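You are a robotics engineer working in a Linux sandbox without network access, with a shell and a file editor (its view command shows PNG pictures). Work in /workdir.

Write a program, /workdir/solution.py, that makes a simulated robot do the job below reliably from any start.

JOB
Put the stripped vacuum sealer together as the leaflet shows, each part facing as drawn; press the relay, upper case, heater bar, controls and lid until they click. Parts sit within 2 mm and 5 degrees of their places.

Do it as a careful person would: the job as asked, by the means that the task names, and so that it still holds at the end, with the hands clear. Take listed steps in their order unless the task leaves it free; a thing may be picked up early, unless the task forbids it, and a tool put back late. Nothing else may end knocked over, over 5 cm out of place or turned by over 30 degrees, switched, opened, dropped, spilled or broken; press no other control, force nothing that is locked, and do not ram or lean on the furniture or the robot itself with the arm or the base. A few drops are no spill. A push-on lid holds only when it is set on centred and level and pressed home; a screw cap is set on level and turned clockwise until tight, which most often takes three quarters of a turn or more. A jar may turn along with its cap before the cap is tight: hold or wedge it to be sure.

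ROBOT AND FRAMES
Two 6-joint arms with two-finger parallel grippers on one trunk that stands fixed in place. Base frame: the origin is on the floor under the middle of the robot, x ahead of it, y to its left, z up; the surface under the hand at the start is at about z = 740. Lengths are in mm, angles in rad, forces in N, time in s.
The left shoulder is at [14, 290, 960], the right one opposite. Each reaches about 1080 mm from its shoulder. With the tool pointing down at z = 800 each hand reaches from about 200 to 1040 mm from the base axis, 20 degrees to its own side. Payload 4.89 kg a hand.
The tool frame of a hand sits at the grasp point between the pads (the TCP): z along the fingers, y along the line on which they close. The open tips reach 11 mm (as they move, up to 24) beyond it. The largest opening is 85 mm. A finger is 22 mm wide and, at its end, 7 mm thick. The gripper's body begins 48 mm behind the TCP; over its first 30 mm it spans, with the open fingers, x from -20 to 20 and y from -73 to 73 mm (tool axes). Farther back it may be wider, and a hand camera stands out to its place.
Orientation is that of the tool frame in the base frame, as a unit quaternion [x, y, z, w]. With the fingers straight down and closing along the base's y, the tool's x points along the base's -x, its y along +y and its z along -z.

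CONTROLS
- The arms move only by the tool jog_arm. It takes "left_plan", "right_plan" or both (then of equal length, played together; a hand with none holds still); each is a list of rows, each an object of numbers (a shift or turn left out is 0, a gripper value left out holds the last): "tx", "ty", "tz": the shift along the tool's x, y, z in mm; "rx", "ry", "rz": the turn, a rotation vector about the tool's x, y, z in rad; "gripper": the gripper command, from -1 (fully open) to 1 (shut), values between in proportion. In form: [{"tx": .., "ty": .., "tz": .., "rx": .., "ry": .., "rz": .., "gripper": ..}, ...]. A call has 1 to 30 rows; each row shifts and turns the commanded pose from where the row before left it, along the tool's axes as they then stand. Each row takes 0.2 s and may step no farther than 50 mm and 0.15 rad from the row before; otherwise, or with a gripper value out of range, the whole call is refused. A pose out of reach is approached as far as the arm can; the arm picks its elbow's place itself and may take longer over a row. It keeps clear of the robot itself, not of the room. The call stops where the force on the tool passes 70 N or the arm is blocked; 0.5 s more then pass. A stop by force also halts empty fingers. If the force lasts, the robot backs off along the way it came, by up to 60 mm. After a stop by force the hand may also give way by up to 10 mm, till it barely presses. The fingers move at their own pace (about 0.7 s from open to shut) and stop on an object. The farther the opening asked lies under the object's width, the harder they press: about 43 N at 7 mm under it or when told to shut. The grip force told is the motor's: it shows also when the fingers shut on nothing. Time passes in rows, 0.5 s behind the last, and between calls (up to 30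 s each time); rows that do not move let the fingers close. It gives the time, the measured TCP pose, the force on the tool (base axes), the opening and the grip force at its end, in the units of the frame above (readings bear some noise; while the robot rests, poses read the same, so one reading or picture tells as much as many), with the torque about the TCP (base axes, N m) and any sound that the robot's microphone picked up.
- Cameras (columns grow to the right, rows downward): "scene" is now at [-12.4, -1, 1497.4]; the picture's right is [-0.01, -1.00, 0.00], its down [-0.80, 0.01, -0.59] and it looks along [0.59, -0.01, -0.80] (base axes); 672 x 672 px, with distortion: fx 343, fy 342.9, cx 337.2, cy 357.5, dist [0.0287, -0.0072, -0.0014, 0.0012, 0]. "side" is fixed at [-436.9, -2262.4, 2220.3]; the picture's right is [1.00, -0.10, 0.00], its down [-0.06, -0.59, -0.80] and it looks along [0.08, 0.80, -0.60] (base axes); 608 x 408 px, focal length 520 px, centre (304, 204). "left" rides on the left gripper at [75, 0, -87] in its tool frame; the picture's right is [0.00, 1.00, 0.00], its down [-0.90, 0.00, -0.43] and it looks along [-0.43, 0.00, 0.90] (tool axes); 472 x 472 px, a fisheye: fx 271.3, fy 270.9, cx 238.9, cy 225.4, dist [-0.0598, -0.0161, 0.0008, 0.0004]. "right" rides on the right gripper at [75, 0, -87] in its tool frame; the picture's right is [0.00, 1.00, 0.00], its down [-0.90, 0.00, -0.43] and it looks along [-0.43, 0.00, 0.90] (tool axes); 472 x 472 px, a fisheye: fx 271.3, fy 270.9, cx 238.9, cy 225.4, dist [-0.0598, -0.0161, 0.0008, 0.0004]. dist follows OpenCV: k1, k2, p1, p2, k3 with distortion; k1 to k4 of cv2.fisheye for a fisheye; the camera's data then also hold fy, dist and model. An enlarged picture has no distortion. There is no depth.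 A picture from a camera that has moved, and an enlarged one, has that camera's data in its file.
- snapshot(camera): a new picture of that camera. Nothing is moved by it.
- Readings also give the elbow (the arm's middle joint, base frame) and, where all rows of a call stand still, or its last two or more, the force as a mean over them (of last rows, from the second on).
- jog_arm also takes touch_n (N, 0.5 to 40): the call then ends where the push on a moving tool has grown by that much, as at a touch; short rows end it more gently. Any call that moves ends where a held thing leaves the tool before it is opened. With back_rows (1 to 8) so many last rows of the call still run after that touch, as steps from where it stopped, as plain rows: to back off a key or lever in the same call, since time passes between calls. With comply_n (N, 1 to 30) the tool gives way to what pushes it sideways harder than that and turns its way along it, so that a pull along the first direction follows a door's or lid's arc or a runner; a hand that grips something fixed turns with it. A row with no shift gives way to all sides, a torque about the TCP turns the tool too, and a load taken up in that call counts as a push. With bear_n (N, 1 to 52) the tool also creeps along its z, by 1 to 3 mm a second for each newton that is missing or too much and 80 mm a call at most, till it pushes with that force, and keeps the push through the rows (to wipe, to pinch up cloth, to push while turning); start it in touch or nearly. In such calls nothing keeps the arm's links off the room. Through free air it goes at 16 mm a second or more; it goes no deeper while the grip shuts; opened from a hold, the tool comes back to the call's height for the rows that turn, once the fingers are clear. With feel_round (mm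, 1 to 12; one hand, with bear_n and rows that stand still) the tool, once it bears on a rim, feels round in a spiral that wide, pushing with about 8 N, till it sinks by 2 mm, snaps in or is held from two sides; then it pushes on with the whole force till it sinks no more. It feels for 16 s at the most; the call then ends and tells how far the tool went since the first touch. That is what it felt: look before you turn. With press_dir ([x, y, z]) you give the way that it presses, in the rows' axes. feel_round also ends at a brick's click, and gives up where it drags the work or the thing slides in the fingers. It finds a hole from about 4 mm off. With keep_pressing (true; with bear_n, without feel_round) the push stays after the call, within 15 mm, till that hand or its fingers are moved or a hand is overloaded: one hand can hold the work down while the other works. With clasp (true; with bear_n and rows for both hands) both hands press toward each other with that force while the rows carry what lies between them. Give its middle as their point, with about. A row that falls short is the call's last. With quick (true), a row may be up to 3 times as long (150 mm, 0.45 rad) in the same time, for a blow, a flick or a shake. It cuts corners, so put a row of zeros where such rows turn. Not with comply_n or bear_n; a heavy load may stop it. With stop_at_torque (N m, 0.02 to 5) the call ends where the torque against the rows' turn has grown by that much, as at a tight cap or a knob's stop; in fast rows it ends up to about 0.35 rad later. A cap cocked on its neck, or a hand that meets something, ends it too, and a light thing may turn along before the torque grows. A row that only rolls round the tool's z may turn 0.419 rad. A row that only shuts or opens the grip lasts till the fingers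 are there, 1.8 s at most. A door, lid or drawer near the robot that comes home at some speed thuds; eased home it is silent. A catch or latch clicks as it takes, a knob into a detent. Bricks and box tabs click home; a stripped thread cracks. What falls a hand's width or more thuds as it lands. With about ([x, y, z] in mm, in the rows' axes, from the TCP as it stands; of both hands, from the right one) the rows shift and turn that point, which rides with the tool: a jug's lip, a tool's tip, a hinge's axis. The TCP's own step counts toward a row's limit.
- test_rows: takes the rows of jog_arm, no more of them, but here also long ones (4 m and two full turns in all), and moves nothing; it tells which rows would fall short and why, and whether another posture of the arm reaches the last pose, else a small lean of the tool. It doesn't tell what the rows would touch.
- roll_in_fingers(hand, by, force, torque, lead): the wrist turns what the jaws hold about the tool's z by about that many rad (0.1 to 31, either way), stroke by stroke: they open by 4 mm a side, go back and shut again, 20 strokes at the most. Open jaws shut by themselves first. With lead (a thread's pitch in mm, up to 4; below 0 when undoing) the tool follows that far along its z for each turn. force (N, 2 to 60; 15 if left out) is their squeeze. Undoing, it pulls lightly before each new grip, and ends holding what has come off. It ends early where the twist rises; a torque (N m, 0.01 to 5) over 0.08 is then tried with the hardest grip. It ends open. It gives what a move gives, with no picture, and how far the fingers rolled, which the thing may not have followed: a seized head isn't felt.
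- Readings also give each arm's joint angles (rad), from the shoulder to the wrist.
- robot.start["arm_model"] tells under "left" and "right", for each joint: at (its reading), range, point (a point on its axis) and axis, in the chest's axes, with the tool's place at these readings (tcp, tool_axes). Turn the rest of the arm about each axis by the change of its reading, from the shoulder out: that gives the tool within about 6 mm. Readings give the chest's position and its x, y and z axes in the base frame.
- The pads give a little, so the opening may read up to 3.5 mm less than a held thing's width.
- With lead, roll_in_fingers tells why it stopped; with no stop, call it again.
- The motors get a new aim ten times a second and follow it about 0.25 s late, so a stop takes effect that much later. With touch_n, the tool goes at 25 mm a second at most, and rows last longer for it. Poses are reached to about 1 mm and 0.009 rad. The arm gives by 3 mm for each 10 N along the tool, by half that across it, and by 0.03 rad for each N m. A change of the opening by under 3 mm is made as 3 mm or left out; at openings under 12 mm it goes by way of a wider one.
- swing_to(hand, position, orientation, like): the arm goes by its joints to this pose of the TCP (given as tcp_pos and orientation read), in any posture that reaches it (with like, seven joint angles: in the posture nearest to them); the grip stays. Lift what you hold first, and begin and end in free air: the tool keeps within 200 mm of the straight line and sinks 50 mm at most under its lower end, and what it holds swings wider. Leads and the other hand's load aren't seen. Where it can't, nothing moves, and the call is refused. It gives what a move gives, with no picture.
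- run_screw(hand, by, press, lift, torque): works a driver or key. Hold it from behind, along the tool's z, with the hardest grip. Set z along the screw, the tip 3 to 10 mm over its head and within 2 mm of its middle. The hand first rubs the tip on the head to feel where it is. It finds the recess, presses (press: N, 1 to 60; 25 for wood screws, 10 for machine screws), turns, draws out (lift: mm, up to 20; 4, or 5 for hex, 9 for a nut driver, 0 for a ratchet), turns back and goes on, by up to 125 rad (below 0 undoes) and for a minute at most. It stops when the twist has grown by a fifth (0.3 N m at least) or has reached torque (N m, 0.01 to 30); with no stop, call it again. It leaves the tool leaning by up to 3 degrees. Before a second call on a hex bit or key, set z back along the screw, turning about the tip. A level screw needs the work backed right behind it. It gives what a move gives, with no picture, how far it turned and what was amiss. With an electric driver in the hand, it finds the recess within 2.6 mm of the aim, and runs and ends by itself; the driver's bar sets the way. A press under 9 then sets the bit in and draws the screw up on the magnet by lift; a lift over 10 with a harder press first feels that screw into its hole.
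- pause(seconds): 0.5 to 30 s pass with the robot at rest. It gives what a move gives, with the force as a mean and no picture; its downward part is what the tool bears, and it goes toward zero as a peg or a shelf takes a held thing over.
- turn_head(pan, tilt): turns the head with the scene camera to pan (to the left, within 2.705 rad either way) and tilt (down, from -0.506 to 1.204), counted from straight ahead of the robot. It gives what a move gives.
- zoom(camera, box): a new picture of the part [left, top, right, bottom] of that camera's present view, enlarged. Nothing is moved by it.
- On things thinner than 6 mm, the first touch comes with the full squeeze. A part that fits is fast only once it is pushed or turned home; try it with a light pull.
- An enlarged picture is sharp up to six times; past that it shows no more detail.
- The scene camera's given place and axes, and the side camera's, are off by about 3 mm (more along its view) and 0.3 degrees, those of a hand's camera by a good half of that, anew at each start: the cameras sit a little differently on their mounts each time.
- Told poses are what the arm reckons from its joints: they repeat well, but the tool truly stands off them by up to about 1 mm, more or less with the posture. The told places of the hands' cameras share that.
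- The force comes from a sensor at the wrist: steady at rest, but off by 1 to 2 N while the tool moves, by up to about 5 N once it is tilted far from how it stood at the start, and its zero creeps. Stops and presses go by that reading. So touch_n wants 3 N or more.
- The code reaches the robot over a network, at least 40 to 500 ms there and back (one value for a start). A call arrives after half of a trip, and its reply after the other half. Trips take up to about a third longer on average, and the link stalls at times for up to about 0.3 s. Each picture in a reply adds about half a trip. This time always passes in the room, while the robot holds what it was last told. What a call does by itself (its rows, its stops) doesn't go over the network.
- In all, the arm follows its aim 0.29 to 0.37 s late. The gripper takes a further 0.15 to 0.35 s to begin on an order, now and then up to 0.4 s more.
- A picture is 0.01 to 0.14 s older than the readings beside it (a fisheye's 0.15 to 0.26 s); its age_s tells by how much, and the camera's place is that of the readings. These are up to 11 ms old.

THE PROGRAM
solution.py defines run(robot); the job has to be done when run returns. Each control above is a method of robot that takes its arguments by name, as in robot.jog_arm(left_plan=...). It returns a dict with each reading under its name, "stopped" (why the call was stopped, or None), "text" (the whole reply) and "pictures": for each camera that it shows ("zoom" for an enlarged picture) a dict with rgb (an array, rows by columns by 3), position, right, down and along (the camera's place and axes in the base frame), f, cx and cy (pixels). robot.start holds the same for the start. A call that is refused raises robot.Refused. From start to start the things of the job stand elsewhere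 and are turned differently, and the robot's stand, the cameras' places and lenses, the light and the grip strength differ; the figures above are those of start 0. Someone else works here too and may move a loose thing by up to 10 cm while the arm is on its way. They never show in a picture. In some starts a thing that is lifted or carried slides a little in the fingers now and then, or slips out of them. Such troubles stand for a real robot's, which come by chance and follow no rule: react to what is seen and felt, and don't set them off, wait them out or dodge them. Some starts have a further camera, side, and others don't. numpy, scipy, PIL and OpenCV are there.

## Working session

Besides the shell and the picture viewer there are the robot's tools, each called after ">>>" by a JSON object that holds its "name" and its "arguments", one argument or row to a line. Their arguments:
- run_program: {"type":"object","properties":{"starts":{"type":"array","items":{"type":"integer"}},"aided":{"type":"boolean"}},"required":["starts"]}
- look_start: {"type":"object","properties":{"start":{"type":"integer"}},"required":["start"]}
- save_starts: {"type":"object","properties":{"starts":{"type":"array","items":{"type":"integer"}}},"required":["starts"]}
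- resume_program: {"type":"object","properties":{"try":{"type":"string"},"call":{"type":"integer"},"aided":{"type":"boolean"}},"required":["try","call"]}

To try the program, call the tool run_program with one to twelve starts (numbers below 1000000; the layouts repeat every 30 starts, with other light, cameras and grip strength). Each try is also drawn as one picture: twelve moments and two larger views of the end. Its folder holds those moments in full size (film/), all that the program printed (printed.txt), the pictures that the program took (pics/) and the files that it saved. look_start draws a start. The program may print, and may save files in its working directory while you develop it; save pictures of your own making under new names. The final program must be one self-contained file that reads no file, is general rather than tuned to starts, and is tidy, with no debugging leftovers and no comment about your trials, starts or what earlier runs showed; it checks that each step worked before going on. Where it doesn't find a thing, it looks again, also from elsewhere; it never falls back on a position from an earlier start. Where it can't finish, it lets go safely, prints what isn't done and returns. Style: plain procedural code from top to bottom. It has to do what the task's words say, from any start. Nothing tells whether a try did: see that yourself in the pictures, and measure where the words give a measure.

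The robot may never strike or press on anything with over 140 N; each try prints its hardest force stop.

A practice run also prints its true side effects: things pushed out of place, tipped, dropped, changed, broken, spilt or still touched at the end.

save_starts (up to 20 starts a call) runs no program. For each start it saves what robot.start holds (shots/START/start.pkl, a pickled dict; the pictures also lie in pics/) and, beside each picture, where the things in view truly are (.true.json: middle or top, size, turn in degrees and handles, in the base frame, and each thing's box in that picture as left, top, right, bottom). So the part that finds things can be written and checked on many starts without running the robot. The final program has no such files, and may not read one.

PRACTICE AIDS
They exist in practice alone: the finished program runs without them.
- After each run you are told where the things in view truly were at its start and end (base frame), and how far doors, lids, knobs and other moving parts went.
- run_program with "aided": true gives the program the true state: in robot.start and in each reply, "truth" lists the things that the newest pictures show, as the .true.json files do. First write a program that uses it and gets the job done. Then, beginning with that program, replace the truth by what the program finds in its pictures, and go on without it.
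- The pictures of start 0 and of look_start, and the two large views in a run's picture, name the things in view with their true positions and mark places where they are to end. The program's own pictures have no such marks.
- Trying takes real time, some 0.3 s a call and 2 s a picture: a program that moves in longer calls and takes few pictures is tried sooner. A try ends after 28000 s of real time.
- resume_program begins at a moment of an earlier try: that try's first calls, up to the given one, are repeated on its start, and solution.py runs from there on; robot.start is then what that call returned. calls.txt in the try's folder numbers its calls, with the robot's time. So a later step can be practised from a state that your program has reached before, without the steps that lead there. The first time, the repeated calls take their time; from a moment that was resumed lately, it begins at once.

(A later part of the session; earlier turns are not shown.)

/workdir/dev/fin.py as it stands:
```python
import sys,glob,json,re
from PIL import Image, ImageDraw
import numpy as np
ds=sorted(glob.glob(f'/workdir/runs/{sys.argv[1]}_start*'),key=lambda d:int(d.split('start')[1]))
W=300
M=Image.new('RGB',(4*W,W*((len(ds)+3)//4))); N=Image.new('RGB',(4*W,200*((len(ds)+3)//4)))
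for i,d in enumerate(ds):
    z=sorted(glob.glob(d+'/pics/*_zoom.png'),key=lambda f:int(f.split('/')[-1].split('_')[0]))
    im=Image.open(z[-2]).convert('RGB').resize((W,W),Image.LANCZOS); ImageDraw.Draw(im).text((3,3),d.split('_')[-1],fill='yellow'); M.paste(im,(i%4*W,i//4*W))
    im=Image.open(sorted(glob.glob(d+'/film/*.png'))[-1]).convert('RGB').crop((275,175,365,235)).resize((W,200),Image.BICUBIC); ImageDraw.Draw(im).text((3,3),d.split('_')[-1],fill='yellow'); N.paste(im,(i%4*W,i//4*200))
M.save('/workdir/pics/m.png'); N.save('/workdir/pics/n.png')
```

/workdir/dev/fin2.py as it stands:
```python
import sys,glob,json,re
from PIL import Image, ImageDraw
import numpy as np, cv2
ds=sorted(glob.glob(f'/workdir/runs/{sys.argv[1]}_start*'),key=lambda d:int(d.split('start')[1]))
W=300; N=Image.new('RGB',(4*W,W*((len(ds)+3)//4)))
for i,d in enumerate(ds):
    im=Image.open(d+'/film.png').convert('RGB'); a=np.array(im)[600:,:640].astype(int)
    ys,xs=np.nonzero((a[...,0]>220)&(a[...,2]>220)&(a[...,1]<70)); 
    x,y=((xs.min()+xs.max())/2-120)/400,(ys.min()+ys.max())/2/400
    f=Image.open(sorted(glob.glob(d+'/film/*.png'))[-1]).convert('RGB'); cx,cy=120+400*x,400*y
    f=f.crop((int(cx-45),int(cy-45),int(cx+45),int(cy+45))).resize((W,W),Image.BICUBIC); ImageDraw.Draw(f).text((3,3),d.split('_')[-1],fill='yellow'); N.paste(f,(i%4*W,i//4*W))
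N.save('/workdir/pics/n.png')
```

>>> {"name": "run_program", "arguments": {
  "starts": [83,84,85,86,87,88,89,90,91,92,93,112]
}}

```text
start 83: the program ran to its end; ended at 1681 s after 882 calls; force stops 0; side effects: none; picture: runs/055_start83/film.png
truly, at the start (base frame, mm): lower case middle [428.0, 33.0, 754.0], turned -74.0 degrees; transformer middle [493.0, -194.0, 759.0], turned 12.0 degrees; small pump middle [670.0, -360.0, 757.0], turned -166.0 degrees; air valve middle [646.0, -260.0, 757.0], turned -156.0 degrees; air filter middle [407.0, -174.0, 750.0], turned -85.0 degrees; air pipe middle [622.0, -141.0, 748.0], turned 158.0 degrees; control board middle [727.0, -170.0, 748.0], turned -63.0 degrees; drip tray middle [547.0, 391.0, 747.0], turned 7.0 degrees; oblong gasket middle [608.0, 335.0, 746.0], turned 0.0 degrees; relay middle [564.0, -201.0, 747.0], turned 152.0 degrees; upper case middle [699.0, 48.0, 766.0], turned -92.0 degrees; heater bar middle [599.0, 537.0, 746.0], turned -98.0 degrees; lid catch middle [877.0, -243.0, 746.0], turned 144.0 degrees; lid catch middle [511.0, -253.0, 746.0], turned 138.0 degrees; green key top middle [765.0, -281.0, 747.0], turned 177.0 degrees; orange key top middle [441.0, -385.0, 747.0], turned -13.0 degrees
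truly, at the end (base frame, mm): lower case middle [429.0, 34.0, 754.0], turned -74.0 degrees; transformer middle [441.0, 134.0, 765.0], turned 106.0 degrees; small pump middle [467.0, 45.0, 763.0], turned -74.0 degrees; air valve middle [493.0, -41.0, 763.0], turned -74.0 degrees; air filter middle [433.0, -69.0, 756.0], turned -76.0 degrees; air pipe middle [484.0, -13.0, 781.0], turned 106.0 degrees; control board middle [390.0, 76.0, 759.0], turned -74.0 degrees; drip tray middle [409.0, 28.0, 781.0], turned -74.0 degrees; oblong gasket middle [408.0, 28.0, 784.0], turned -74.0 degrees; relay middle [418.0, -19.0, 756.0], turned 106.0 degrees; upper case middle [429.0, 34.0, 786.0], turned -74.0 degrees; heater bar middle [376.0, 18.0, 780.0], turned -74.0 degrees; lid catch middle [436.0, -98.0, 783.0], turned -74.0 degrees; lid catch middle [364.0, 149.0, 783.0], turned 106.0 degrees; green key top middle [478.0, 15.0, 804.0], turned 107.0 degrees; orange key top middle [488.0, -19.0, 804.0], turned -74.0 degrees
the right hand was stopped on its way; trying again
the left hand was stopped on its way; trying again
the right hand was stopped on its way; trying again
the left hand was stopped on its way; trying again
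the right hand was stopped on its way; trying again
the left hand was stopped on its way; trying again
the relay could not be taken up; trying again
the right hand was stopped on its way; trying again
the left hand was stopped on its way; trying again
the left hand cannot get there; trying again
the left hand cannot get there; trying again
the left hand was stopped on its way; trying again
The sealer is put together.

start 84: the program ran to its end; ended at 1142 s after 653 calls; force stops 0; side effects: none; picture: runs/055_start84/film.png
truly, at the start (base frame, mm): lower case middle [486.0, 120.0, 754.0], turned 178.0 degrees; transformer middle [396.0, -109.0, 759.0], turned -40.0 degrees; small pump middle [694.0, -313.0, 757.0], turned -79.0 degrees; air valve middle [743.0, -291.0, 757.0], turned 101.0 degrees; air filter middle [786.0, -226.0, 750.0], turned 30.0 degrees; air pipe middle [854.0, -205.0, 748.0], turned 15.0 degrees; control board middle [742.0, -136.0, 748.0], turned 142.0 degrees; drip tray middle [643.0, 439.0, 747.0], turned 0.0 degrees; oblong gasket middle [643.0, 386.0, 746.0], turned 1.0 degrees; relay middle [584.0, -141.0, 747.0], turned 10.0 degrees; upper case middle [743.0, 85.0, 766.0], turned -90.0 degrees; heater bar middle [680.0, 558.0, 746.0], turned -46.0 degrees; lid catch middle [405.0, -335.0, 746.0], turned -90.0 degrees; lid catch middle [558.0, -52.0, 746.0], turned 177.0 degrees; green key top middle [371.0, -216.0, 747.0], turned 31.0 degrees; orange key top middle [712.0, -219.0, 747.0], turned -144.0 degrees
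truly, at the end (base frame, mm): lower case middle [482.0, 121.0, 754.0], turned 179.0 degrees; transformer middle [574.0, 79.0, 765.0], turned -1.0 degrees; small pump middle [481.0, 80.0, 763.0], turned 179.0 degrees; air valve middle [391.0, 83.0, 763.0], turned 179.0 degrees; air filter middle [383.0, 148.0, 756.0], turned 40.0 degrees; air pipe middle [422.0, 82.0, 781.0], turned -2.0 degrees; control board middle [535.0, 144.0, 759.0], turned 179.0 degrees; drip tray middle [482.0, 141.0, 781.0], turned -1.0 degrees; oblong gasket middle [482.0, 141.0, 784.0], turned -1.0 degrees; relay middle [434.0, 147.0, 756.0], turned -1.0 degrees; upper case middle [482.0, 121.0, 786.0], turned 179.0 degrees; heater bar middle [483.0, 176.0, 780.0], turned -1.0 degrees; lid catch middle [354.0, 154.0, 783.0], turned 178.0 degrees; lid catch middle [612.0, 148.0, 783.0], turned -1.0 degrees; green key top middle [449.0, 80.0, 804.0], turned -2.0 degrees; orange key top middle [414.0, 80.0, 804.0], turned 179.0 degrees
the board was not between the fingers; trying again
the board is not where it was seen; trying again
The sealer is put together.

start 85: the program ran to its end; ended at 1254 s after 746 calls; force stops 0; side effects: none; picture: runs/055_start85/film.png
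truly, at the start (base frame, mm): lower case middle [386.0, 21.0, 754.0], turned 18.0 degrees; transformer middle [658.0, -326.0, 759.0], turned -23.0 degrees; small pump middle [542.0, -421.0, 757.0], turned 72.0 degrees; air valve middle [482.0, -209.0, 757.0], turned -82.0 degrees; air filter middle [507.0, -151.0, 750.0], turned -75.0 degrees; air pipe middle [559.0, -338.0, 748.0], turned 21.0 degrees; control board middle [744.0, -277.0, 748.0], turned 75.0 degrees; drip tray middle [583.0, 333.0, 747.0], turned -3.0 degrees; oblong gasket middle [580.0, 279.0, 746.0], turned -1.0 degrees; relay middle [775.0, -405.0, 747.0], turned -5.0 degrees; upper case middle [685.0, -1.0, 766.0], turned -96.0 degrees; heater bar middle [489.0, 194.0, 746.0], turned -155.0 degrees; lid catch middle [342.0, -256.0, 746.0], turned -76.0 degrees; lid catch middle [555.0, -276.0, 746.0], turned 110.0 degrees; green key top middle [423.0, -190.0, 747.0], turned 109.0 degrees; orange key top middle [600.0, -192.0, 747.0], turned -153.0 degrees
truly, at the end (base frame, mm): lower case middle [386.0, 21.0, 754.0], turned 18.0 degrees; transformer middle [285.0, 30.0, 765.0], turned 18.0 degrees; small pump middle [374.0, 59.0, 763.0], turned 18.0 degrees; air valve middle [460.0, 87.0, 763.0], turned 18.0 degrees; air filter middle [490.0, 28.0, 756.0], turned -73.0 degrees; air pipe middle [431.0, 77.0, 781.0], turned 18.0 degrees; control board middle [345.0, -19.0, 759.0], turned 18.0 degrees; drip tray middle [392.0, 1.0, 781.0], turned 18.0 degrees; oblong gasket middle [392.0, 1.0, 784.0], turned 18.0 degrees; relay middle [440.0, 12.0, 756.0], turned 18.0 degrees; upper case middle [386.0, 21.0, 786.0], turned 18.0 degrees; heater bar middle [403.0, -31.0, 780.0], turned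 -162.0 degrees; lid catch middle [518.0, 32.0, 783.0], turned 18.0 degrees; lid catch middle [273.0, -47.0, 783.0], turned 18.0 degrees; green key top middle [404.0, 71.0, 804.0], turned -162.0 degrees; orange key top middle [437.0, 82.0, 804.0], turned -162.0 degrees
the right hand was stopped on its way; trying again
The sealer is put together.

start 86: the program ran to its end; ended at 1005 s after 567 calls; force stops 0; side effects: none; picture: runs/055_start86/film.png
truly, at the start (base frame, mm): lower case middle [532.0, 54.0, 754.0], turned -157.0 degrees; transformer middle [541.0, -208.0, 759.0], turned 176.0 degrees; small pump middle [608.0, -390.0, 757.0], turned -179.0 degrees; air valve middle [859.0, -225.0, 757.0], turned -166.0 degrees; air filter middle [652.0, -246.0, 750.0], turned 7.0 degrees; air pipe middle [852.0, -349.0, 748.0], turned 130.0 degrees; control board middle [752.0, -180.0, 748.0], turned -101.0 degrees; drip tray middle [787.0, 442.0, 747.0], turned -172.0 degrees; oblong gasket middle [622.0, 354.0, 746.0], turned 165.0 degrees; relay middle [627.0, -142.0, 747.0], turned 23.0 degrees; upper case middle [794.0, 55.0, 766.0], turned -91.0 degrees; heater bar middle [703.0, 547.0, 746.0], turned 30.0 degrees; lid catch middle [590.0, -304.0, 746.0], turned 141.0 degrees; lid catch middle [792.0, -315.0, 746.0], turned -85.0 degrees; green key top middle [576.0, -100.0, 747.0], turned 119.0 degrees; orange key top middle [552.0, -154.0, 747.0], turned 124.0 degrees
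truly, at the end (base frame, mm): lower case middle [533.0, 55.0, 754.0], turned -157.0 degrees; transformer middle [634.0, 54.0, 765.0], turned -156.0 degrees; small pump middle [548.0, 18.0, 763.0], turned -157.0 degrees; air valve middle [466.0, -17.0, 763.0], turned -157.0 degrees; air filter middle [431.0, 39.0, 756.0], turned 6.0 degrees; air pipe middle [494.0, -5.0, 781.0], turned -157.0 degrees; control board middle [571.0, 98.0, 759.0], turned -157.0 degrees; drip tray middle [524.0, 74.0, 781.0], turned -157.0 degrees; oblong gasket middle [524.0, 74.0, 784.0], turned -157.0 degrees; relay middle [479.0, 59.0, 756.0], turned -156.0 degrees; upper case middle [533.0, 55.0, 786.0], turned -157.0 degrees; heater bar middle [511.0, 106.0, 780.0], turned 23.0 degrees; lid catch middle [402.0, 32.0, 783.0], turned 23.0 degrees; lid catch middle [640.0, 133.0, 783.0], turned -157.0 degrees; green key top middle [519.0, 4.0, 804.0], turned -156.0 degrees; orange key top middle [487.0, -10.0, 804.0], turned -156.0 degrees
The sealer is put together.

start 87: the program ran to its end; ended at 1050 s after 578 calls; force stops 1, the hardest at 70 N; side effects: none; picture: runs/055_start87/film.png
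truly, at the start (base frame, mm): lower case middle [489.0, -39.0, 754.0], turned -148.0 degrees; transformer middle [676.0, -275.0, 759.0], turned -58.0 degrees; small pump middle [765.0, -257.0, 757.0], turned 141.0 degrees; air valve middle [539.0, -332.0, 757.0], turned -147.0 degrees; air filter middle [591.0, -254.0, 750.0], turned -81.0 degrees; air pipe middle [637.0, -368.0, 748.0], turned -27.0 degrees; control board middle [829.0, -354.0, 748.0], turned 169.0 degrees; drip tray middle [539.0, 339.0, 747.0], turned 22.0 degrees; oblong gasket middle [578.0, 244.0, 746.0], turned -6.0 degrees; relay middle [513.0, -256.0, 747.0], turned 18.0 degrees; upper case middle [743.0, -65.0, 766.0], turned -90.0 degrees; heater bar middle [754.0, 413.0, 746.0], turned 43.0 degrees; lid catch middle [461.0, -215.0, 746.0], turned -112.0 degrees; lid catch middle [423.0, -389.0, 746.0], turned 55.0 degrees; green key top middle [606.0, -296.0, 747.0], turned -128.0 degrees; orange key top middle [530.0, -390.0, 747.0], turned -23.0 degrees
truly, at the end (base frame, mm): lower case middle [490.0, -39.0, 754.0], turned -148.0 degrees; transformer middle [590.0, -24.0, 765.0], turned 32.0 degrees; small pump middle [511.0, -73.0, 763.0], turned -148.0 degrees; air valve middle [434.0, -120.0, 763.0], turned -148.0 degrees; air filter middle [391.0, -71.0, 756.0], turned -81.0 degrees; air pipe middle [460.0, -104.0, 781.0], turned 32.0 degrees; control board middle [520.0, 10.0, 759.0], turned -148.0 degrees; drip tray middle [478.0, -22.0, 781.0], turned 32.0 degrees; oblong gasket middle [478.0, -21.0, 784.0], turned 32.0 degrees; relay middle [436.0, -43.0, 756.0], turned -148.0 degrees; upper case middle [490.0, -39.0, 786.0], turned -148.0 degrees; heater bar middle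 [461.0, 8.0, 780.0], turned 32.0 degrees; lid catch middle [583.0, 55.0, 783.0], turned -147.0 degrees; lid catch middle [364.0, -82.0, 783.0], turned -148.0 degrees; green key top middle [485.0, -92.0, 804.0], turned -148.0 degrees; orange key top middle [455.0, -110.0, 804.0], turned 31.0 degrees
The sealer is put together.

start 88: the program ran to its end; ended at 1442 s after 690 calls; force stops 0; side effects: none; picture: runs/055_start88/film.png
truly, at the start (base frame, mm): lower case middle [598.0, -3.0, 754.0], turned -89.0 degrees; transformer middle [557.0, -188.0, 759.0], turned -21.0 degrees; small pump middle [897.0, -304.0, 757.0], turned -91.0 degrees; air valve middle [952.0, -258.0, 757.0], turned 161.0 degrees; air filter middle [812.0, -385.0, 750.0], turned 67.0 degrees; air pipe middle [749.0, -207.0, 748.0], turned -82.0 degrees; control board middle [821.0, -204.0, 748.0], turned -89.0 degrees; drip tray middle [880.0, 397.0, 747.0], turned 179.0 degrees; oblong gasket middle [795.0, 341.0, 746.0], turned -175.0 degrees; relay middle [444.0, -291.0, 747.0], turned -133.0 degrees; upper case middle [786.0, 20.0, 766.0], turned -88.0 degrees; heater bar middle [534.0, 419.0, 746.0], turned 161.0 degrees; lid catch middle [779.0, -289.0, 746.0], turned 120.0 degrees; lid catch middle [555.0, -288.0, 746.0], turned 149.0 degrees; green key top middle [706.0, -376.0, 747.0], turned -57.0 degrees; orange key top middle [508.0, -257.0, 747.0], turned -127.0 degrees
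truly, at the end (base frame, mm): lower case middle [599.0, -2.0, 754.0], turned -89.0 degrees; transformer middle [637.0, 92.0, 765.0], turned -88.0 degrees; small pump middle [640.0, -2.0, 763.0], turned -89.0 degrees; air valve middle [642.0, -92.0, 763.0], turned 91.0 degrees; air filter middle [577.0, -103.0, 756.0], turned 71.0 degrees; air pipe middle [641.0, -62.0, 781.0], turned -88.0 degrees; control board middle [574.0, 49.0, 759.0], turned -89.0 degrees; drip tray middle [579.0, -2.0, 781.0], turned 91.0 degrees; oblong gasket middle [578.0, -2.0, 784.0], turned 91.0 degrees; relay middle [575.0, -51.0, 756.0], turned -89.0 degrees; upper case middle [599.0, -2.0, 786.0], turned -89.0 degrees; heater bar middle [544.0, -4.0, 780.0], turned 91.0 degrees; lid catch middle [572.0, -132.0, 783.0], turned -89.0 degrees; lid catch middle [567.0, 126.0, 783.0], turned 91.0 degrees; green key top middle [642.0, -34.0, 804.0], turned -89.0 degrees; orange key top middle [643.0, -69.0, 804.0], turned -89.0 degrees
the right hand was stopped on its way; trying again
the right hand was stopped on its way; trying again
The sealer is put together.

start 89: the program ran to its end; ended at 1056 s after 611 calls; force stops 0; side effects: none; picture: runs/055_start89/film.png
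truly, at the start (base frame, mm): lower case middle [429.0, 102.0, 754.0], turned 177.0 degrees; transformer middle [347.0, -30.0, 759.0], turned 64.0 degrees; small pump middle [641.0, -81.0, 757.0], turned 161.0 degrees; air valve middle [264.0, -157.0, 757.0], turned -53.0 degrees; air filter middle [394.0, -319.0, 750.0], turned -179.0 degrees; air pipe middle [381.0, -143.0, 748.0], turned 110.0 degrees; control board middle [861.0, -165.0, 748.0], turned 118.0 degrees; drip tray middle [466.0, 551.0, 747.0], turned -175.0 degrees; oblong gasket middle [409.0, 445.0, 746.0], turned -160.0 degrees; relay middle [487.0, -32.0, 747.0], turned -28.0 degrees; upper case middle [693.0, 135.0, 766.0], turned -90.0 degrees; heater bar middle [785.0, 493.0, 746.0], turned 16.0 degrees; lid catch middle [751.0, -76.0, 746.0], turned 46.0 degrees; lid catch middle [643.0, -165.0, 746.0], turned 77.0 degrees; green key top middle [607.0, -223.0, 747.0], turned -20.0 degrees; orange key top middle [431.0, -78.0, 747.0], turned 80.0 degrees
truly, at the end (base frame, mm): lower case middle [431.0, 100.0, 754.0], turned 177.0 degrees; transformer middle [521.0, 54.0, 765.0], turned -3.0 degrees; small pump middle [429.0, 60.0, 763.0], turned 177.0 degrees; air valve middle [339.0, 65.0, 763.0], turned -3.0 degrees; air filter middle [333.0, 130.0, 756.0], turned -170.0 degrees; air pipe middle [369.0, 63.0, 781.0], turned -3.0 degrees; control board middle [484.0, 122.0, 759.0], turned 177.0 degrees; drip tray middle [432.0, 121.0, 781.0], turned 177.0 degrees; oblong gasket middle [431.0, 121.0, 784.0], turned 177.0 degrees; relay middle [384.0, 127.0, 756.0], turned -3.0 degrees; upper case middle [431.0, 100.0, 786.0], turned 177.0 degrees; heater bar middle [433.0, 155.0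, 780.0], turned -3.0 degrees; lid catch middle [303.0, 137.0, 783.0], turned -3.0 degrees; lid catch middle [561.0, 123.0, 783.0], turned 177.0 degrees; green key top middle [396.0, 59.0, 804.0], turned -2.0 degrees; orange key top middle [361.0, 61.0, 804.0], turned 177.0 degrees
The sealer is put together.

start 90: the program ran to its end; ended at 1048 s after 609 calls; force stops 0; side effects: none; picture: runs/055_start90/film.png
truly, at the start (base frame, mm): lower case middle [542.0, -50.0, 754.0], turned -173.0 degrees; transformer middle [463.0, -365.0, 759.0], turned -179.0 degrees; small pump middle [618.0, -453.0, 757.0], turned -41.0 degrees; air valve middle [508.0, -288.0, 757.0], turned -26.0 degrees; air filter middle [579.0, -276.0, 750.0], turned 5.0 degrees; air pipe middle [823.0, -459.0, 748.0], turned 33.0 degrees; control board middle [760.0, -324.0, 748.0], turned -89.0 degrees; drip tray middle [644.0, 440.0, 747.0], turned 27.0 degrees; oblong gasket middle [779.0, 247.0, 746.0], turned 173.0 degrees; relay middle [700.0, -324.0, 747.0], turned 82.0 degrees; upper case middle [796.0, -44.0, 766.0], turned -89.0 degrees; heater bar middle [632.0, 316.0, 746.0], turned -6.0 degrees; lid catch middle [665.0, -286.0, 746.0], turned 93.0 degrees; lid catch middle [745.0, -414.0, 746.0], turned 51.0 degrees; green key top middle [894.0, -340.0, 747.0], turned 78.0 degrees; orange key top middle [886.0, -403.0, 747.0], turned 154.0 degrees
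truly, at the end (base frame, mm): lower case middle [543.0, -49.0, 754.0], turned -173.0 degrees; transformer middle [640.0, -77.0, 765.0], turned -172.0 degrees; small pump middle [548.0, -89.0, 763.0], turned -173.0 degrees; air valve middle [459.0, -100.0, 763.0], turned 8.0 degrees; air filter middle [441.0, -37.0, 756.0], turned 2.0 degrees; air pipe middle [489.0, -96.0, 781.0], turned 7.0 degrees; control board middle [591.0, -18.0, 759.0], turned 7.0 degrees; drip tray middle [540.0, -29.0, 781.0], turned 7.0 degrees; oblong gasket middle [540.0, -28.0, 784.0], turned -173.0 degrees; relay middle [492.0, -30.0, 756.0], turned -173.0 degrees; upper case middle [543.0, -49.0, 786.0], turned -173.0 degrees; heater bar middle [536.0, 5.0, 780.0], turned 7.0 degrees; lid catch middle [667.0, -3.0, 783.0], turned 7.0 degrees; lid catch middle [411.0, -35.0, 783.0], turned -172.0 degrees; green key top middle [516.0, -95.0, 804.0], turned 8.0 degrees; orange key top middle [482.0, -99.0, 804.0], turned -173.0 degrees
the blue key was not between the fingers; trying again
the blue key lies elsewhere; trying again
The sealer is put together.

start 91: the program ran to its end; ended at 1236 s after 624 calls; force stops 0; side effects: none; picture: runs/055_start91/film.png
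truly, at the start (base frame, mm): lower case middle [504.0, -17.0, 754.0], turned -92.0 degrees; transformer middle [432.0, -207.0, 759.0], turned -115.0 degrees; small pump middle [426.0, -388.0, 757.0], turned 178.0 degrees; air valve middle [372.0, -332.0, 757.0], turned -40.0 degrees; air filter middle [723.0, -205.0, 750.0], turned -150.0 degrees; air pipe middle [747.0, -418.0, 748.0], turned 94.0 degrees; control board middle [796.0, -282.0, 748.0], turned -2.0 degrees; drip tray middle [617.0, 370.0, 747.0], turned -21.0 degrees; oblong gasket middle [625.0, 283.0, 746.0], turned -1.0 degrees; relay middle [671.0, -325.0, 747.0], turned 110.0 degrees; upper case middle [693.0, -15.0, 766.0], turned -90.0 degrees; heater bar middle [526.0, 462.0, 746.0], turned 171.0 degrees; lid catch middle [592.0, -292.0, 746.0], turned 82.0 degrees; lid catch middle [357.0, -152.0, 746.0], turned 173.0 degrees; green key top middle [599.0, -164.0, 747.0], turned 79.0 degrees; orange key top middle [524.0, -331.0, 747.0], turned 157.0 degrees
truly, at the end (base frame, mm): lower case middle [504.0, -17.0, 754.0], turned -92.0 degrees; transformer middle [547.0, 75.0, 765.0], turned -92.0 degrees; small pump middle [544.0, -18.0, 763.0], turned -92.0 degrees; air valve middle [542.0, -108.0, 763.0], turned -92.0 degrees; air filter middle [477.0, -115.0, 756.0], turned -150.0 degrees; air pipe middle [542.0, -78.0, 781.0], turned 88.0 degrees; control board middle [481.0, 35.0, 759.0], turned -92.0 degrees; drip tray middle [483.0, -16.0, 781.0], turned -92.0 degrees; oblong gasket middle [483.0, -16.0, 784.0], turned -92.0 degrees; relay middle [478.0, -64.0, 756.0], turned 88.0 degrees; upper case middle [504.0, -17.0, 786.0], turned -92.0 degrees; heater bar middle [449.0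, -15.0, 780.0], turned -92.0 degrees; lid catch middle [479.0, 113.0, 783.0], turned 88.0 degrees; lid catch middle [470.0, -145.0, 783.0], turned 87.0 degrees; green key top middle [545.0, -50.0, 804.0], turned 89.0 degrees; orange key top middle [544.0, -85.0, 804.0], turned 87.0 degrees
the filter was not between the fingers; trying again
the left hand cannot get there; trying again
The sealer is put together.

start 92: the program ran to its end; ended at 1067 s after 603 calls; force stops 0; side effects: none; picture: runs/055_start92/film.png
truly, at the start (base frame, mm): lower case middle [578.0, 135.0, 754.0], turned -90.0 degrees; transformer middle [505.0, -67.0, 759.0], turned -108.0 degrees; small pump middle [806.0, -247.0, 757.0], turned 164.0 degrees; air valve middle [591.0, -266.0, 757.0], turned -100.0 degrees; air filter middle [816.0, -172.0, 750.0], turned 21.0 degrees; air pipe middle [754.0, -65.0, 748.0], turned -67.0 degrees; control board middle [466.0, -135.0, 748.0], turned 4.0 degrees; drip tray middle [510.0, 572.0, 747.0], turned 46.0 degrees; oblong gasket middle [466.0, 448.0, 746.0], turned 169.0 degrees; relay middle [653.0, -221.0, 747.0], turned -178.0 degrees; upper case middle [739.0, 151.0, 766.0], turned -89.0 degrees; heater bar middle [751.0, 517.0, 746.0], turned -13.0 degrees; lid catch middle [693.0, -184.0, 746.0], turned -144.0 degrees; lid catch middle [457.0, -359.0, 746.0], turned -166.0 degrees; green key top middle [604.0, -166.0, 747.0], turned 109.0 degrees; orange key top middle [446.0, -235.0, 747.0], turned 41.0 degrees
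truly, at the end (base frame, mm): lower case middle [579.0, 134.0, 754.0], turned -89.0 degrees; transformer middle [618.0, 227.0, 765.0], turned -89.0 degrees; small pump middle [619.0, 134.0, 763.0], turned -90.0 degrees; air valve middle [620.0, 44.0, 763.0], turned -90.0 degrees; air filter middle [555.0, 33.0, 756.0], turned 23.0 degrees; air pipe middle [619.0, 74.0, 781.0], turned -89.0 degrees; control board middle [554.0, 185.0, 759.0], turned -89.0 degrees; drip tray middle [559.0, 133.0, 781.0], turned 91.0 degrees; oblong gasket middle [559.0, 133.0, 784.0], turned 91.0 degrees; relay middle [555.0, 85.0, 756.0], turned 91.0 degrees; upper case middle [579.0, 134.0, 786.0], turned -89.0 degrees; heater bar middle [524.0, 133.0, 780.0], turned -89.0 degrees; lid catch middle [548.0, 262.0, 783.0], turned -89.0 degrees; lid catch middle [550.0, 4.0, 783.0], turned 90.0 degrees; green key top middle [621.0, 102.0, 804.0], turned 91.0 degrees; orange key top middle [622.0, 67.0, 804.0], turned 90.0 degrees
the gasket was not between the fingers; trying again
the gasket lies elsewhere; trying again
the gasket lies elsewhere; trying again
The sealer is put together.

start 93: the program ran to its end; ended at 1180 s after 654 calls; force stops 0; side effects: none; picture: runs/055_start93/film.png
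truly, at the start (base frame, mm): lower case middle [493.0, -84.0, 754.0], turned -88.0 degrees; transformer middle [480.0, -414.0, 759.0], turned 71.0 degrees; small pump middle [580.0, -454.0, 757.0], turned -30.0 degrees; air valve middle [317.0, -287.0, 757.0], turned -55.0 degrees; air filter middle [675.0, -258.0, 750.0], turned 172.0 degrees; air pipe middle [727.0, -456.0, 748.0], turned -44.0 degrees; control board middle [736.0, -290.0, 748.0], turned -90.0 degrees; drip tray middle [545.0, 303.0, 747.0], turned -176.0 degrees; oblong gasket middle [557.0, 243.0, 746.0], turned -3.0 degrees; relay middle [528.0, -304.0, 747.0], turned -68.0 degrees; upper case middle [688.0, -72.0, 766.0], turned -92.0 degrees; heater bar middle [545.0, 368.0, 746.0], turned 1.0 degrees; lid catch middle [649.0, -311.0, 746.0], turned 14.0 degrees; lid catch middle [478.0, -310.0, 746.0], turned 148.0 degrees; green key top middle [572.0, -390.0, 747.0], turned -149.0 degrees; orange key top middle [299.0, -390.0, 747.0], turned 4.0 degrees
truly, at the end (base frame, mm): lower case middle [493.0, -84.0, 754.0], turned -88.0 degrees; transformer middle [530.0, 10.0, 765.0], turned 92.0 degrees; small pump middle [533.0, -83.0, 763.0], turned -88.0 degrees; air valve middle [535.0, -173.0, 763.0], turned -88.0 degrees; air filter middle [471.0, -185.0, 756.0], turned 166.0 degrees; air pipe middle [535.0, -142.0, 781.0], turned -88.0 degrees; control board middle [467.0, -33.0, 759.0], turned -88.0 degrees; drip tray middle [472.0, -85.0, 781.0], turned 92.0 degrees; oblong gasket middle [472.0, -84.0, 784.0], turned -88.0 degrees; relay middle [469.0, -133.0, 756.0], turned -89.0 degrees; upper case middle [493.0, -84.0, 786.0], turned -88.0 degrees; heater bar middle [438.0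, -86.0, 780.0], turned -88.0 degrees; lid catch middle [459.0, 44.0, 783.0], turned 92.0 degrees; lid catch middle [467.0, -214.0, 783.0], turned -88.0 degrees; green key top middle [536.0, -115.0, 804.0], turned -89.0 degrees; orange key top middle [537.0, -150.0, 804.0], turned 92.0 degrees
the tray is not home; trying again
The sealer is put together.

start 112: the program ran to its end; ended at 1209 s after 631 calls; force stops 0; side effects: none; picture: runs/055_start112/film.png
truly, at the start (base frame, mm): lower case middle [724.0, 40.0, 754.0], turned -95.0 degrees; transformer middle [609.0, -157.0, 759.0], turned 100.0 degrees; small pump middle [850.0, -187.0, 757.0], turned -97.0 degrees; air valve middle [1010.0, -264.0, 757.0], turned -135.0 degrees; air filter middle [549.0, -332.0, 750.0], turned -45.0 degrees; air pipe middle [881.0, -333.0, 748.0], turned -77.0 degrees; control board middle [719.0, -197.0, 748.0], turned -4.0 degrees; drip tray middle [826.0, 389.0, 747.0], turned -4.0 degrees; oblong gasket middle [781.0, 322.0, 746.0], turned 6.0 degrees; relay middle [746.0, -279.0, 747.0], turned -104.0 degrees; upper case middle [900.0, 29.0, 766.0], turned -89.0 degrees; heater bar middle [766.0, 537.0, 746.0], turned 53.0 degrees; lid catch middle [602.0, -102.0, 746.0], turned 172.0 degrees; lid catch middle [942.0, -328.0, 746.0], turned 107.0 degrees; green key top middle [711.0, -140.0, 747.0], turned 42.0 degrees; orange key top middle [553.0, -277.0, 747.0], turned 64.0 degrees
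truly, at the end (base frame, mm): lower case middle [726.0, 40.0, 754.0], turned -95.0 degrees; transformer middle [774.0, 129.0, 765.0], turned 85.0 degrees; small pump middle [766.0, 36.0, 763.0], turned -95.0 degrees; air valve middle [758.0, -53.0, 763.0], turned 85.0 degrees; air filter middle [693.0, -58.0, 756.0], turned -42.0 degrees; air pipe middle [761.0, -24.0, 781.0], turned -95.0 degrees; control board middle [706.0, 93.0, 759.0], turned 85.0 degrees; drip tray middle [705.0, 42.0, 781.0], turned -95.0 degrees; oblong gasket middle [705.0, 41.0, 784.0], turned 85.0 degrees; relay middle [697.0, -6.0, 756.0], turned -95.0 degrees; upper case middle [726.0, 40.0, 786.0], turned -95.0 degrees; heater bar middle [671.0, 45.0, 780.0], turned 85.0 degrees; lid catch middle [707.0, 171.0, 783.0], turned -94.0 degrees; lid catch middle [685.0, -86.0, 783.0], turned 85.0 degrees; green key top middle [765.0, 4.0, 804.0], turned 85.0 degrees; orange key top middle [762.0, -31.0, 804.0], turned 85.0 degrees
The sealer is put together.
```

```bash
cd /workdir && md5sum solution.py && python3 dev/fin.py 055; python3 dev/fin2.py 055; ls -la pics/m.png pics/n.png
```

```text
69dd008d25a97985c4f13227429d4a66  solution.py
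-rw-r--r-- 1 agent agent 1428284 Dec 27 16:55 pics/m.png
-rw-r--r-- 1 agent agent  738353 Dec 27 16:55 pics/n.png
```

View /workdir/pics/m.png

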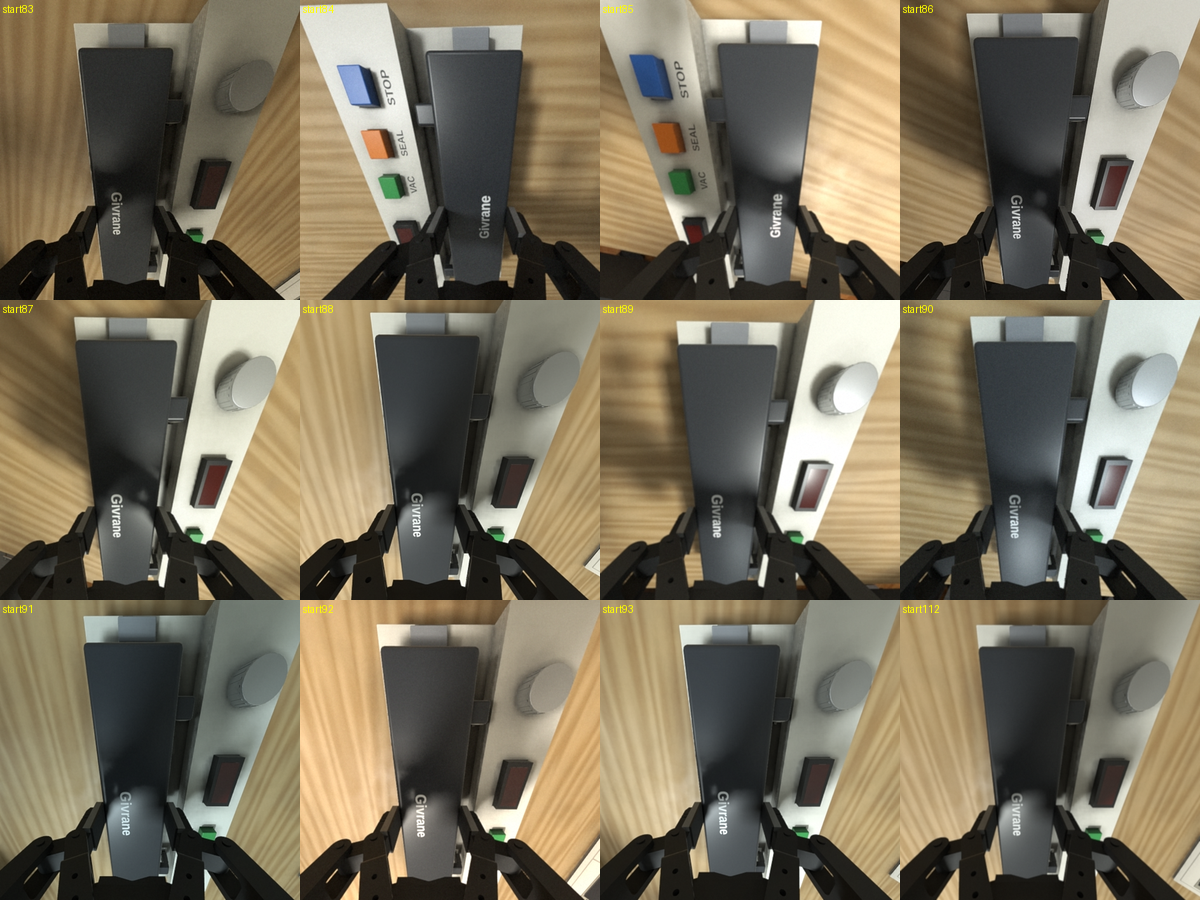

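View /workdir/pics/n.png

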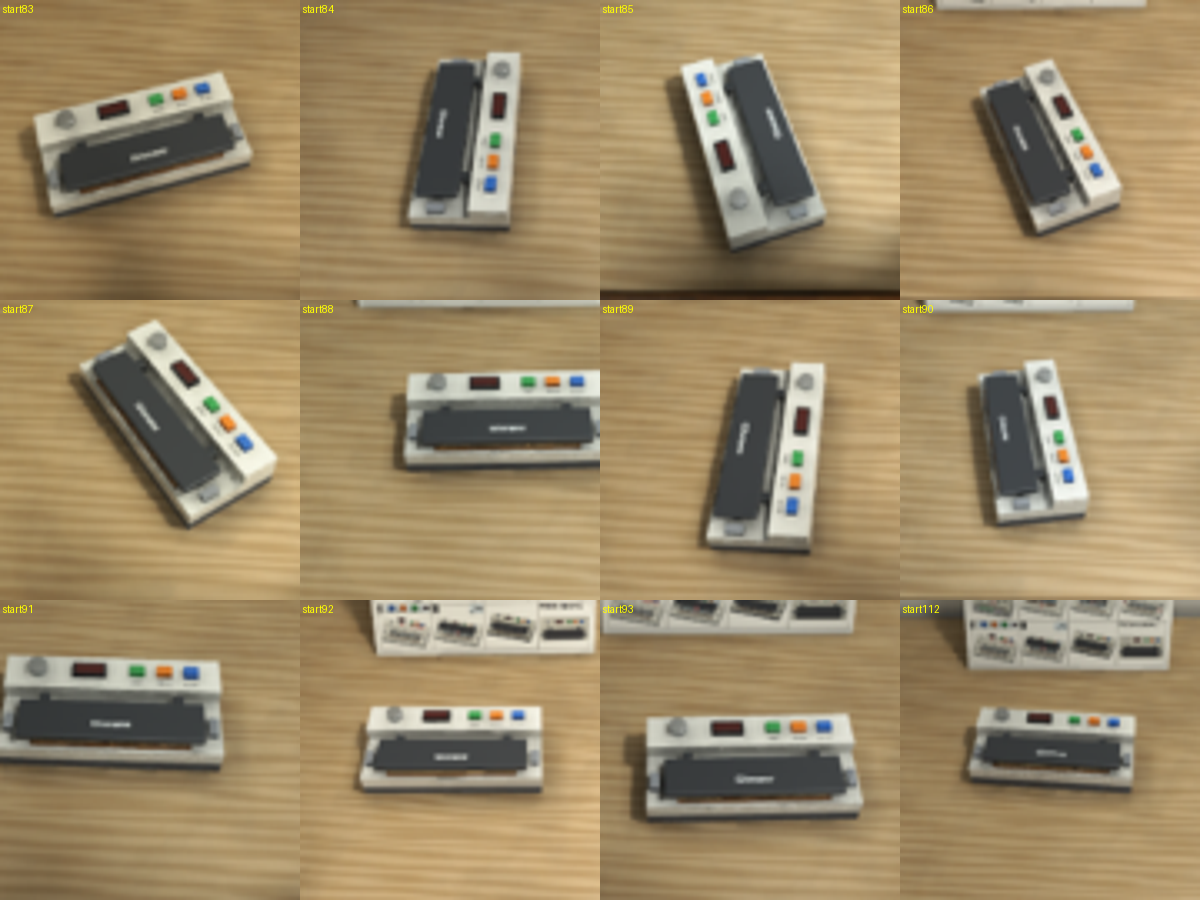

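```bash
cd /workdir && ls; d=$(ls -d */055_start83 055_start83 2>/dev/null | head -1); echo $d; base=$(dirname $d); for s in 83 85 87 88; do echo "=== $s"; cat $base/055_start$s/printed.txt | cut -c1-200; done; cat dev/pz.py
```

```text
__pycache__
dev
pics
runs
shots
solution.py
src
src_016
src_044
src_051
src_053
start0
runs/055_start83
=== 83
the right hand was stopped on its way; trying again
the left hand was stopped on its way; trying again
the right hand was stopped on its way; trying again
the left hand was stopped on its way; trying again
the right hand was stopped on its way; trying again
the left hand was stopped on its way; trying again
the relay could not be taken up; trying again
the right hand was stopped on its way; trying again
the left hand was stopped on its way; trying again
the left hand cannot get there; trying again
the left hand cannot get there; trying again
the left hand was stopped on its way; trying again
The sealer is put together.
=== 85
the right hand was stopped on its way; trying again
The sealer is put together.
=== 87
The sealer is put together.
=== 88
the right hand was stopped on its way; trying again
the right hand was stopped on its way; trying again
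The sealer is put together.
import glob,json,sys
from PIL import Image, ImageDraw
d=glob.glob('/workdir/runs/'+sys.argv[1])[0]
z=sorted(glob.glob(d+'/pics/*_zoom.png'),key=lambda f:int(f.split('/')[-1].split('_')[0]))
sel=[];heads=[]
for f in z:
    j=json.load(open(f[:-4]+'.json')); n=int(f.split('/')[-1].split('_')[0])
    (sel if j['position'][2]<1400 else heads).append((n,f))
print('head views at',[n for n,_ in heads][::8])
if len(sys.argv)>2:
    a,b=int(sys.argv[2]),int(sys.argv[3]); sel=[s for s in sel if a<=s[0]<=b][:30]
    W=200;M=Image.new('RGB',(6*W,W*((len(sel)+5)//6)))
    for i,(n,f) in enumerate(sel):
        im=Image.open(f).convert('RGB').resize((W,W),Image.LANCZOS); ImageDraw.Draw(im).text((3,3),str(n),fill='yellow'); M.paste(im,(i%6*W,i//6*W))
    M.save('/workdir/pics/m.png')
```

```bash
cd /workdir && ls runs/055_start83 | head; wc -l runs/055_start83/calls.txt; head -5 runs/055_start83/calls.txt | cut -c1-300; grep -n -i -E "stop|block|refus|slip|left the|thud" runs/055_start83/calls.txt | cut -c1-260 | head -60
```

```text
calls.txt
film
film.png
pics
printed.txt
solution.py
882 runs/055_start83/calls.txt
1 1.2 s turn_head
2 1.4 s test_rows
3 4.5 s jog_arm
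4 4.7 s snapshot
5 4.9 s zoom
```

```bash
cd /workdir && grep -n "stopped on its way" -B25 -A6 solution.py | head -120
```

```text
1045-    return heights
1046-
1047-
1048-def holding(job, hand):
1049-    return job['load'] is not None and job['load']['hand'] == hand
1050-
1051-
1052-def bulk(job, hand, opening):
1053-    """Points round the hand and what it holds, in the tool frame."""
1054-    if not holding(job, hand):
1055-        return hand_points(opening)
1056-    model = job['load']['model']
1057-    return np.vstack([hand_points(job['load']['span'] + 14),
1058-                      carry(job['load']['held'], box_points(model['middle'], model['size'], 12))])
1059-
1060-
1061-def travel(job, hand, frames, **options):
1062-    """A move through what should be free air."""
1063-    for path in (frames, frames[-1:]):
1064-        stopped = move(job, hand, path, **options)
1065-        if stopped:
1066-            break
1067-        if np.linalg.norm(here(job, hand)[:3, 3] - frames[-1][:3, 3]) < 3:
1068-            return
1069-    job['shunned'].append((hand, frames[-1]))
1070:    raise Hitch(f'the {hand} hand ' + ('was stopped on its way' if stopped else 'did not reach its aim'))
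1071-
1072-
1073-def safe_height(job, hand, frame):
1074-    """How high the TCP has to be at a pose for the hand, its load and the wrist to pass over everything."""
1075-    swept = np.vstack([carry(frame, bulk(job, hand, 70)), wrist_points(hand, frame)])
1076-    return frame[2, 3] + (skyline(job, swept) - swept[:, 2]).max() + (12 if holding(job, hand) else 25)
```

```bash
cd /workdir && grep -n "^def move" -A48 solution.py; grep -n "^def note\|^def take_in\|^def heed" -A25 solution.py | head -80; python3 dev/pz.py 055_start83; python3 dev/pz.py 055_start85;  python3 dev/pz.py 055_start88; python3 dev/pz.py 055_start87
```

```text
121:def moved(piece, by):
122-    result = dict(piece, edges=piece['edges'] + np.r_[by, by, np.zeros(7)])
123-    if 'planes' in piece:
124-        normals = piece['planes'][:, :3]
125-        result.update(corners=piece['corners'] + by,
126-                      planes=np.column_stack([normals, piece['planes'][:, 3] + normals @ by]))
127-    return result
128-
129-
130-def shape(pieces):
131-    """Join the pieces and set points along their edges; those on long edges count for less."""
132-    solids = [p for p in pieces if 'planes' in p]
133-    edges = np.vstack([p['edges'] for p in pieces])
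134-    lengths = np.linalg.norm(edges[:, 3:6] - edges[:, :3], axis=1)
135-    counts = np.maximum(np.round(lengths / np.clip(lengths / 8, 1.3, 5)), 1).astype(int)
136-    index = np.repeat(np.arange(len(edges)), counts)
137-    share = np.concatenate([(np.arange(n) + 0.5) / n for n in counts])
138-    rows = edges[index]
139-    corners = np.vstack([edges[:, :3], edges[:, 3:6]] + [p['corners'] for p in solids])
140-    return dict(edges=edges, index=index, share=share, solids=solids, corners=corners,
141-                points=rows[:, :3] + share[:, None] * (rows[:, 3:6] - rows[:, :3]),
142-                ways=unit(rows[:, 3:6] - rows[:, :3]), faces=rows[:, 6:12].reshape(-1, 2, 3),
143-                crease=rows[:, 12] > 0, weight=np.minimum(lengths / 1.3, np.sqrt(12 / lengths)).clip(0, 1)[index],
144-                planes=np.vstack([p['planes'] for p in solids]),
145-                starts=np.cumsum([0] + [len(p['planes']) for p in solids[:-1]]),
146-                middle=(corners.min(0) + corners.max(0)) / 2, size=np.ptp(corners, axis=0))
147-
148-
149-def box_points(middle, size, spacing):
150-    steps = [np.linspace(-0.5, 0.5, int(extent / spacing) + 2) for extent in size]
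151-    shares = np.stack(np.meshgrid(*steps), -1).reshape(-1, 3)
152-    return middle + size * shares[np.abs(shares).max(1) == 0.5]
153-
154-
155-def box_corners(model, frame, margin=0):
156-    return carry(frame, box_points(model['middle'], model['size'] + 2 * margin, 1e3))
157-
158-
159-def strike(model, origins, rays, swell=0.0):
160-    """How far each ray runs before it enters each solid of the model; infinite where it misses."""
161-    normals, offsets = model['planes'][:, :3], model['planes'][:, 3]
162-    rate = rays @ normals.T
163-    reach = (offsets + swell - origins @ normals.T) / np.where(np.abs(rate) < 1e-9, 1e-9, rate)
164-    enter = np.maximum(np.maximum.reduceat(np.where(rate <= -1e-9, reach, 0), model['starts'], 1), 0)
165-    leave = np.minimum.reduceat(np.where(rate > -1e-9, reach, 1e9), model['starts'], 1)
166-    return np.where(leave > enter + 0.02, enter, np.inf)
167-
168-
169-def hidden(model, frame, points, eye):
--
841:def move(job, hand, frames, opening=None, pace=45, settle=False, **options):
842-    rows = rows_through(hand, aimed(job, hand), frames, pace, 0.13)
843-    if opening is not None:
844-        rows[0].update(finger_row(opening))
845-    stopped = jog(job, hand, rows + [{}] * (2 * settle), **options)
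846-    if not stopped:
847-        job['aim'][hand] = frames[-1][:3, :3]
848-    return stopped
849-
850-
851-def in_reach(job, hand, frames):
852-    rows = rows_through(hand, aimed(job, hand), frames, 90, 0.3)
853-    return 'fall short' not in job['robot'].test_rows(**{hand + '_plan': rows[:30]})['text']
854-
855-
856-def shift(job, hand, by, **options):
857-    """Go straight by whole millimetres, which is the step in which the arm settles."""
858-    return move(job, hand, [pose(np.round(by)) @ aimed(job, hand)], **options)
859-
860-
861-def trim(job, hand, frame, point=(0, 0, 0), **options):
862-    """A small move to a pose in the arm's own steps, which brings a point of the tool frame nearest to its place."""
863-    now, start = here(job, hand), aimed(job, hand)
864-    turn = spin(np.round(spin_of(frame @ inverse(now)) / TURN_STEP) * TURN_STEP)
865-    by = carry(frame, point) - turn @ now[:3, :3] @ point - now[:3, 3]
866-    return move(job, hand, [pose(start[:3, 3] + np.round(by), turn @ start[:3, :3])], **options)
867-
868-
869-def lens_pixels(lens, camera, points):
870-    """Where points lie in a camera's whole, distorted picture."""
871-    local = carry(inverse(camera), points).reshape(-1, 1, 3)
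872-    local[..., 2] = np.maximum(local[..., 2], 1)
873-    matrix = np.array([[lens['f'], 0, lens['cx']], [0, lens.get('fy', lens['f']), lens['cy']], [0, 0, 1]])
874-    model = cv2.fisheye if lens.get('model') == 'fisheye' else cv2
875-    bend = np.array(lens.get('dist', np.zeros(4)), float)
876-    return model.projectPoints(local, np.zeros(3), np.zeros(3), matrix, bend)[0][:, 0]
877-
878-
879-def enlarge(job, camera, middle, side):
880-    size = np.array(job['lens'][camera]['rgb'].shape[1::-1])
881-    side = int(np.clip(side, size.min() / 6 + 1, 0.72 * size.min()))
882-    left, top = (int(n) for n in np.clip(middle - side / 2, 0, size - side))
883-    return job['robot'].zoom(camera=camera, box=[left, top, left + side, top + side])['pictures']['zoom']
884-
885-
886-def look(job, hand, points, margin):
887-    """An enlarged view from the hand's camera that takes in the points and a margin round them."""
888-    camera = here(job, hand) @ job['mount'][hand]
889-    spread = np.vstack([points + margin * way for way in np.array([(1, 0, 0), (-1, 0, 0), (0, 1, 0), (0, -1, 0)])])
head views at [14, 277, 522, 539, 859]
head views at [14, 149]
head views at [15, 265, 657]
head views at [15]
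```

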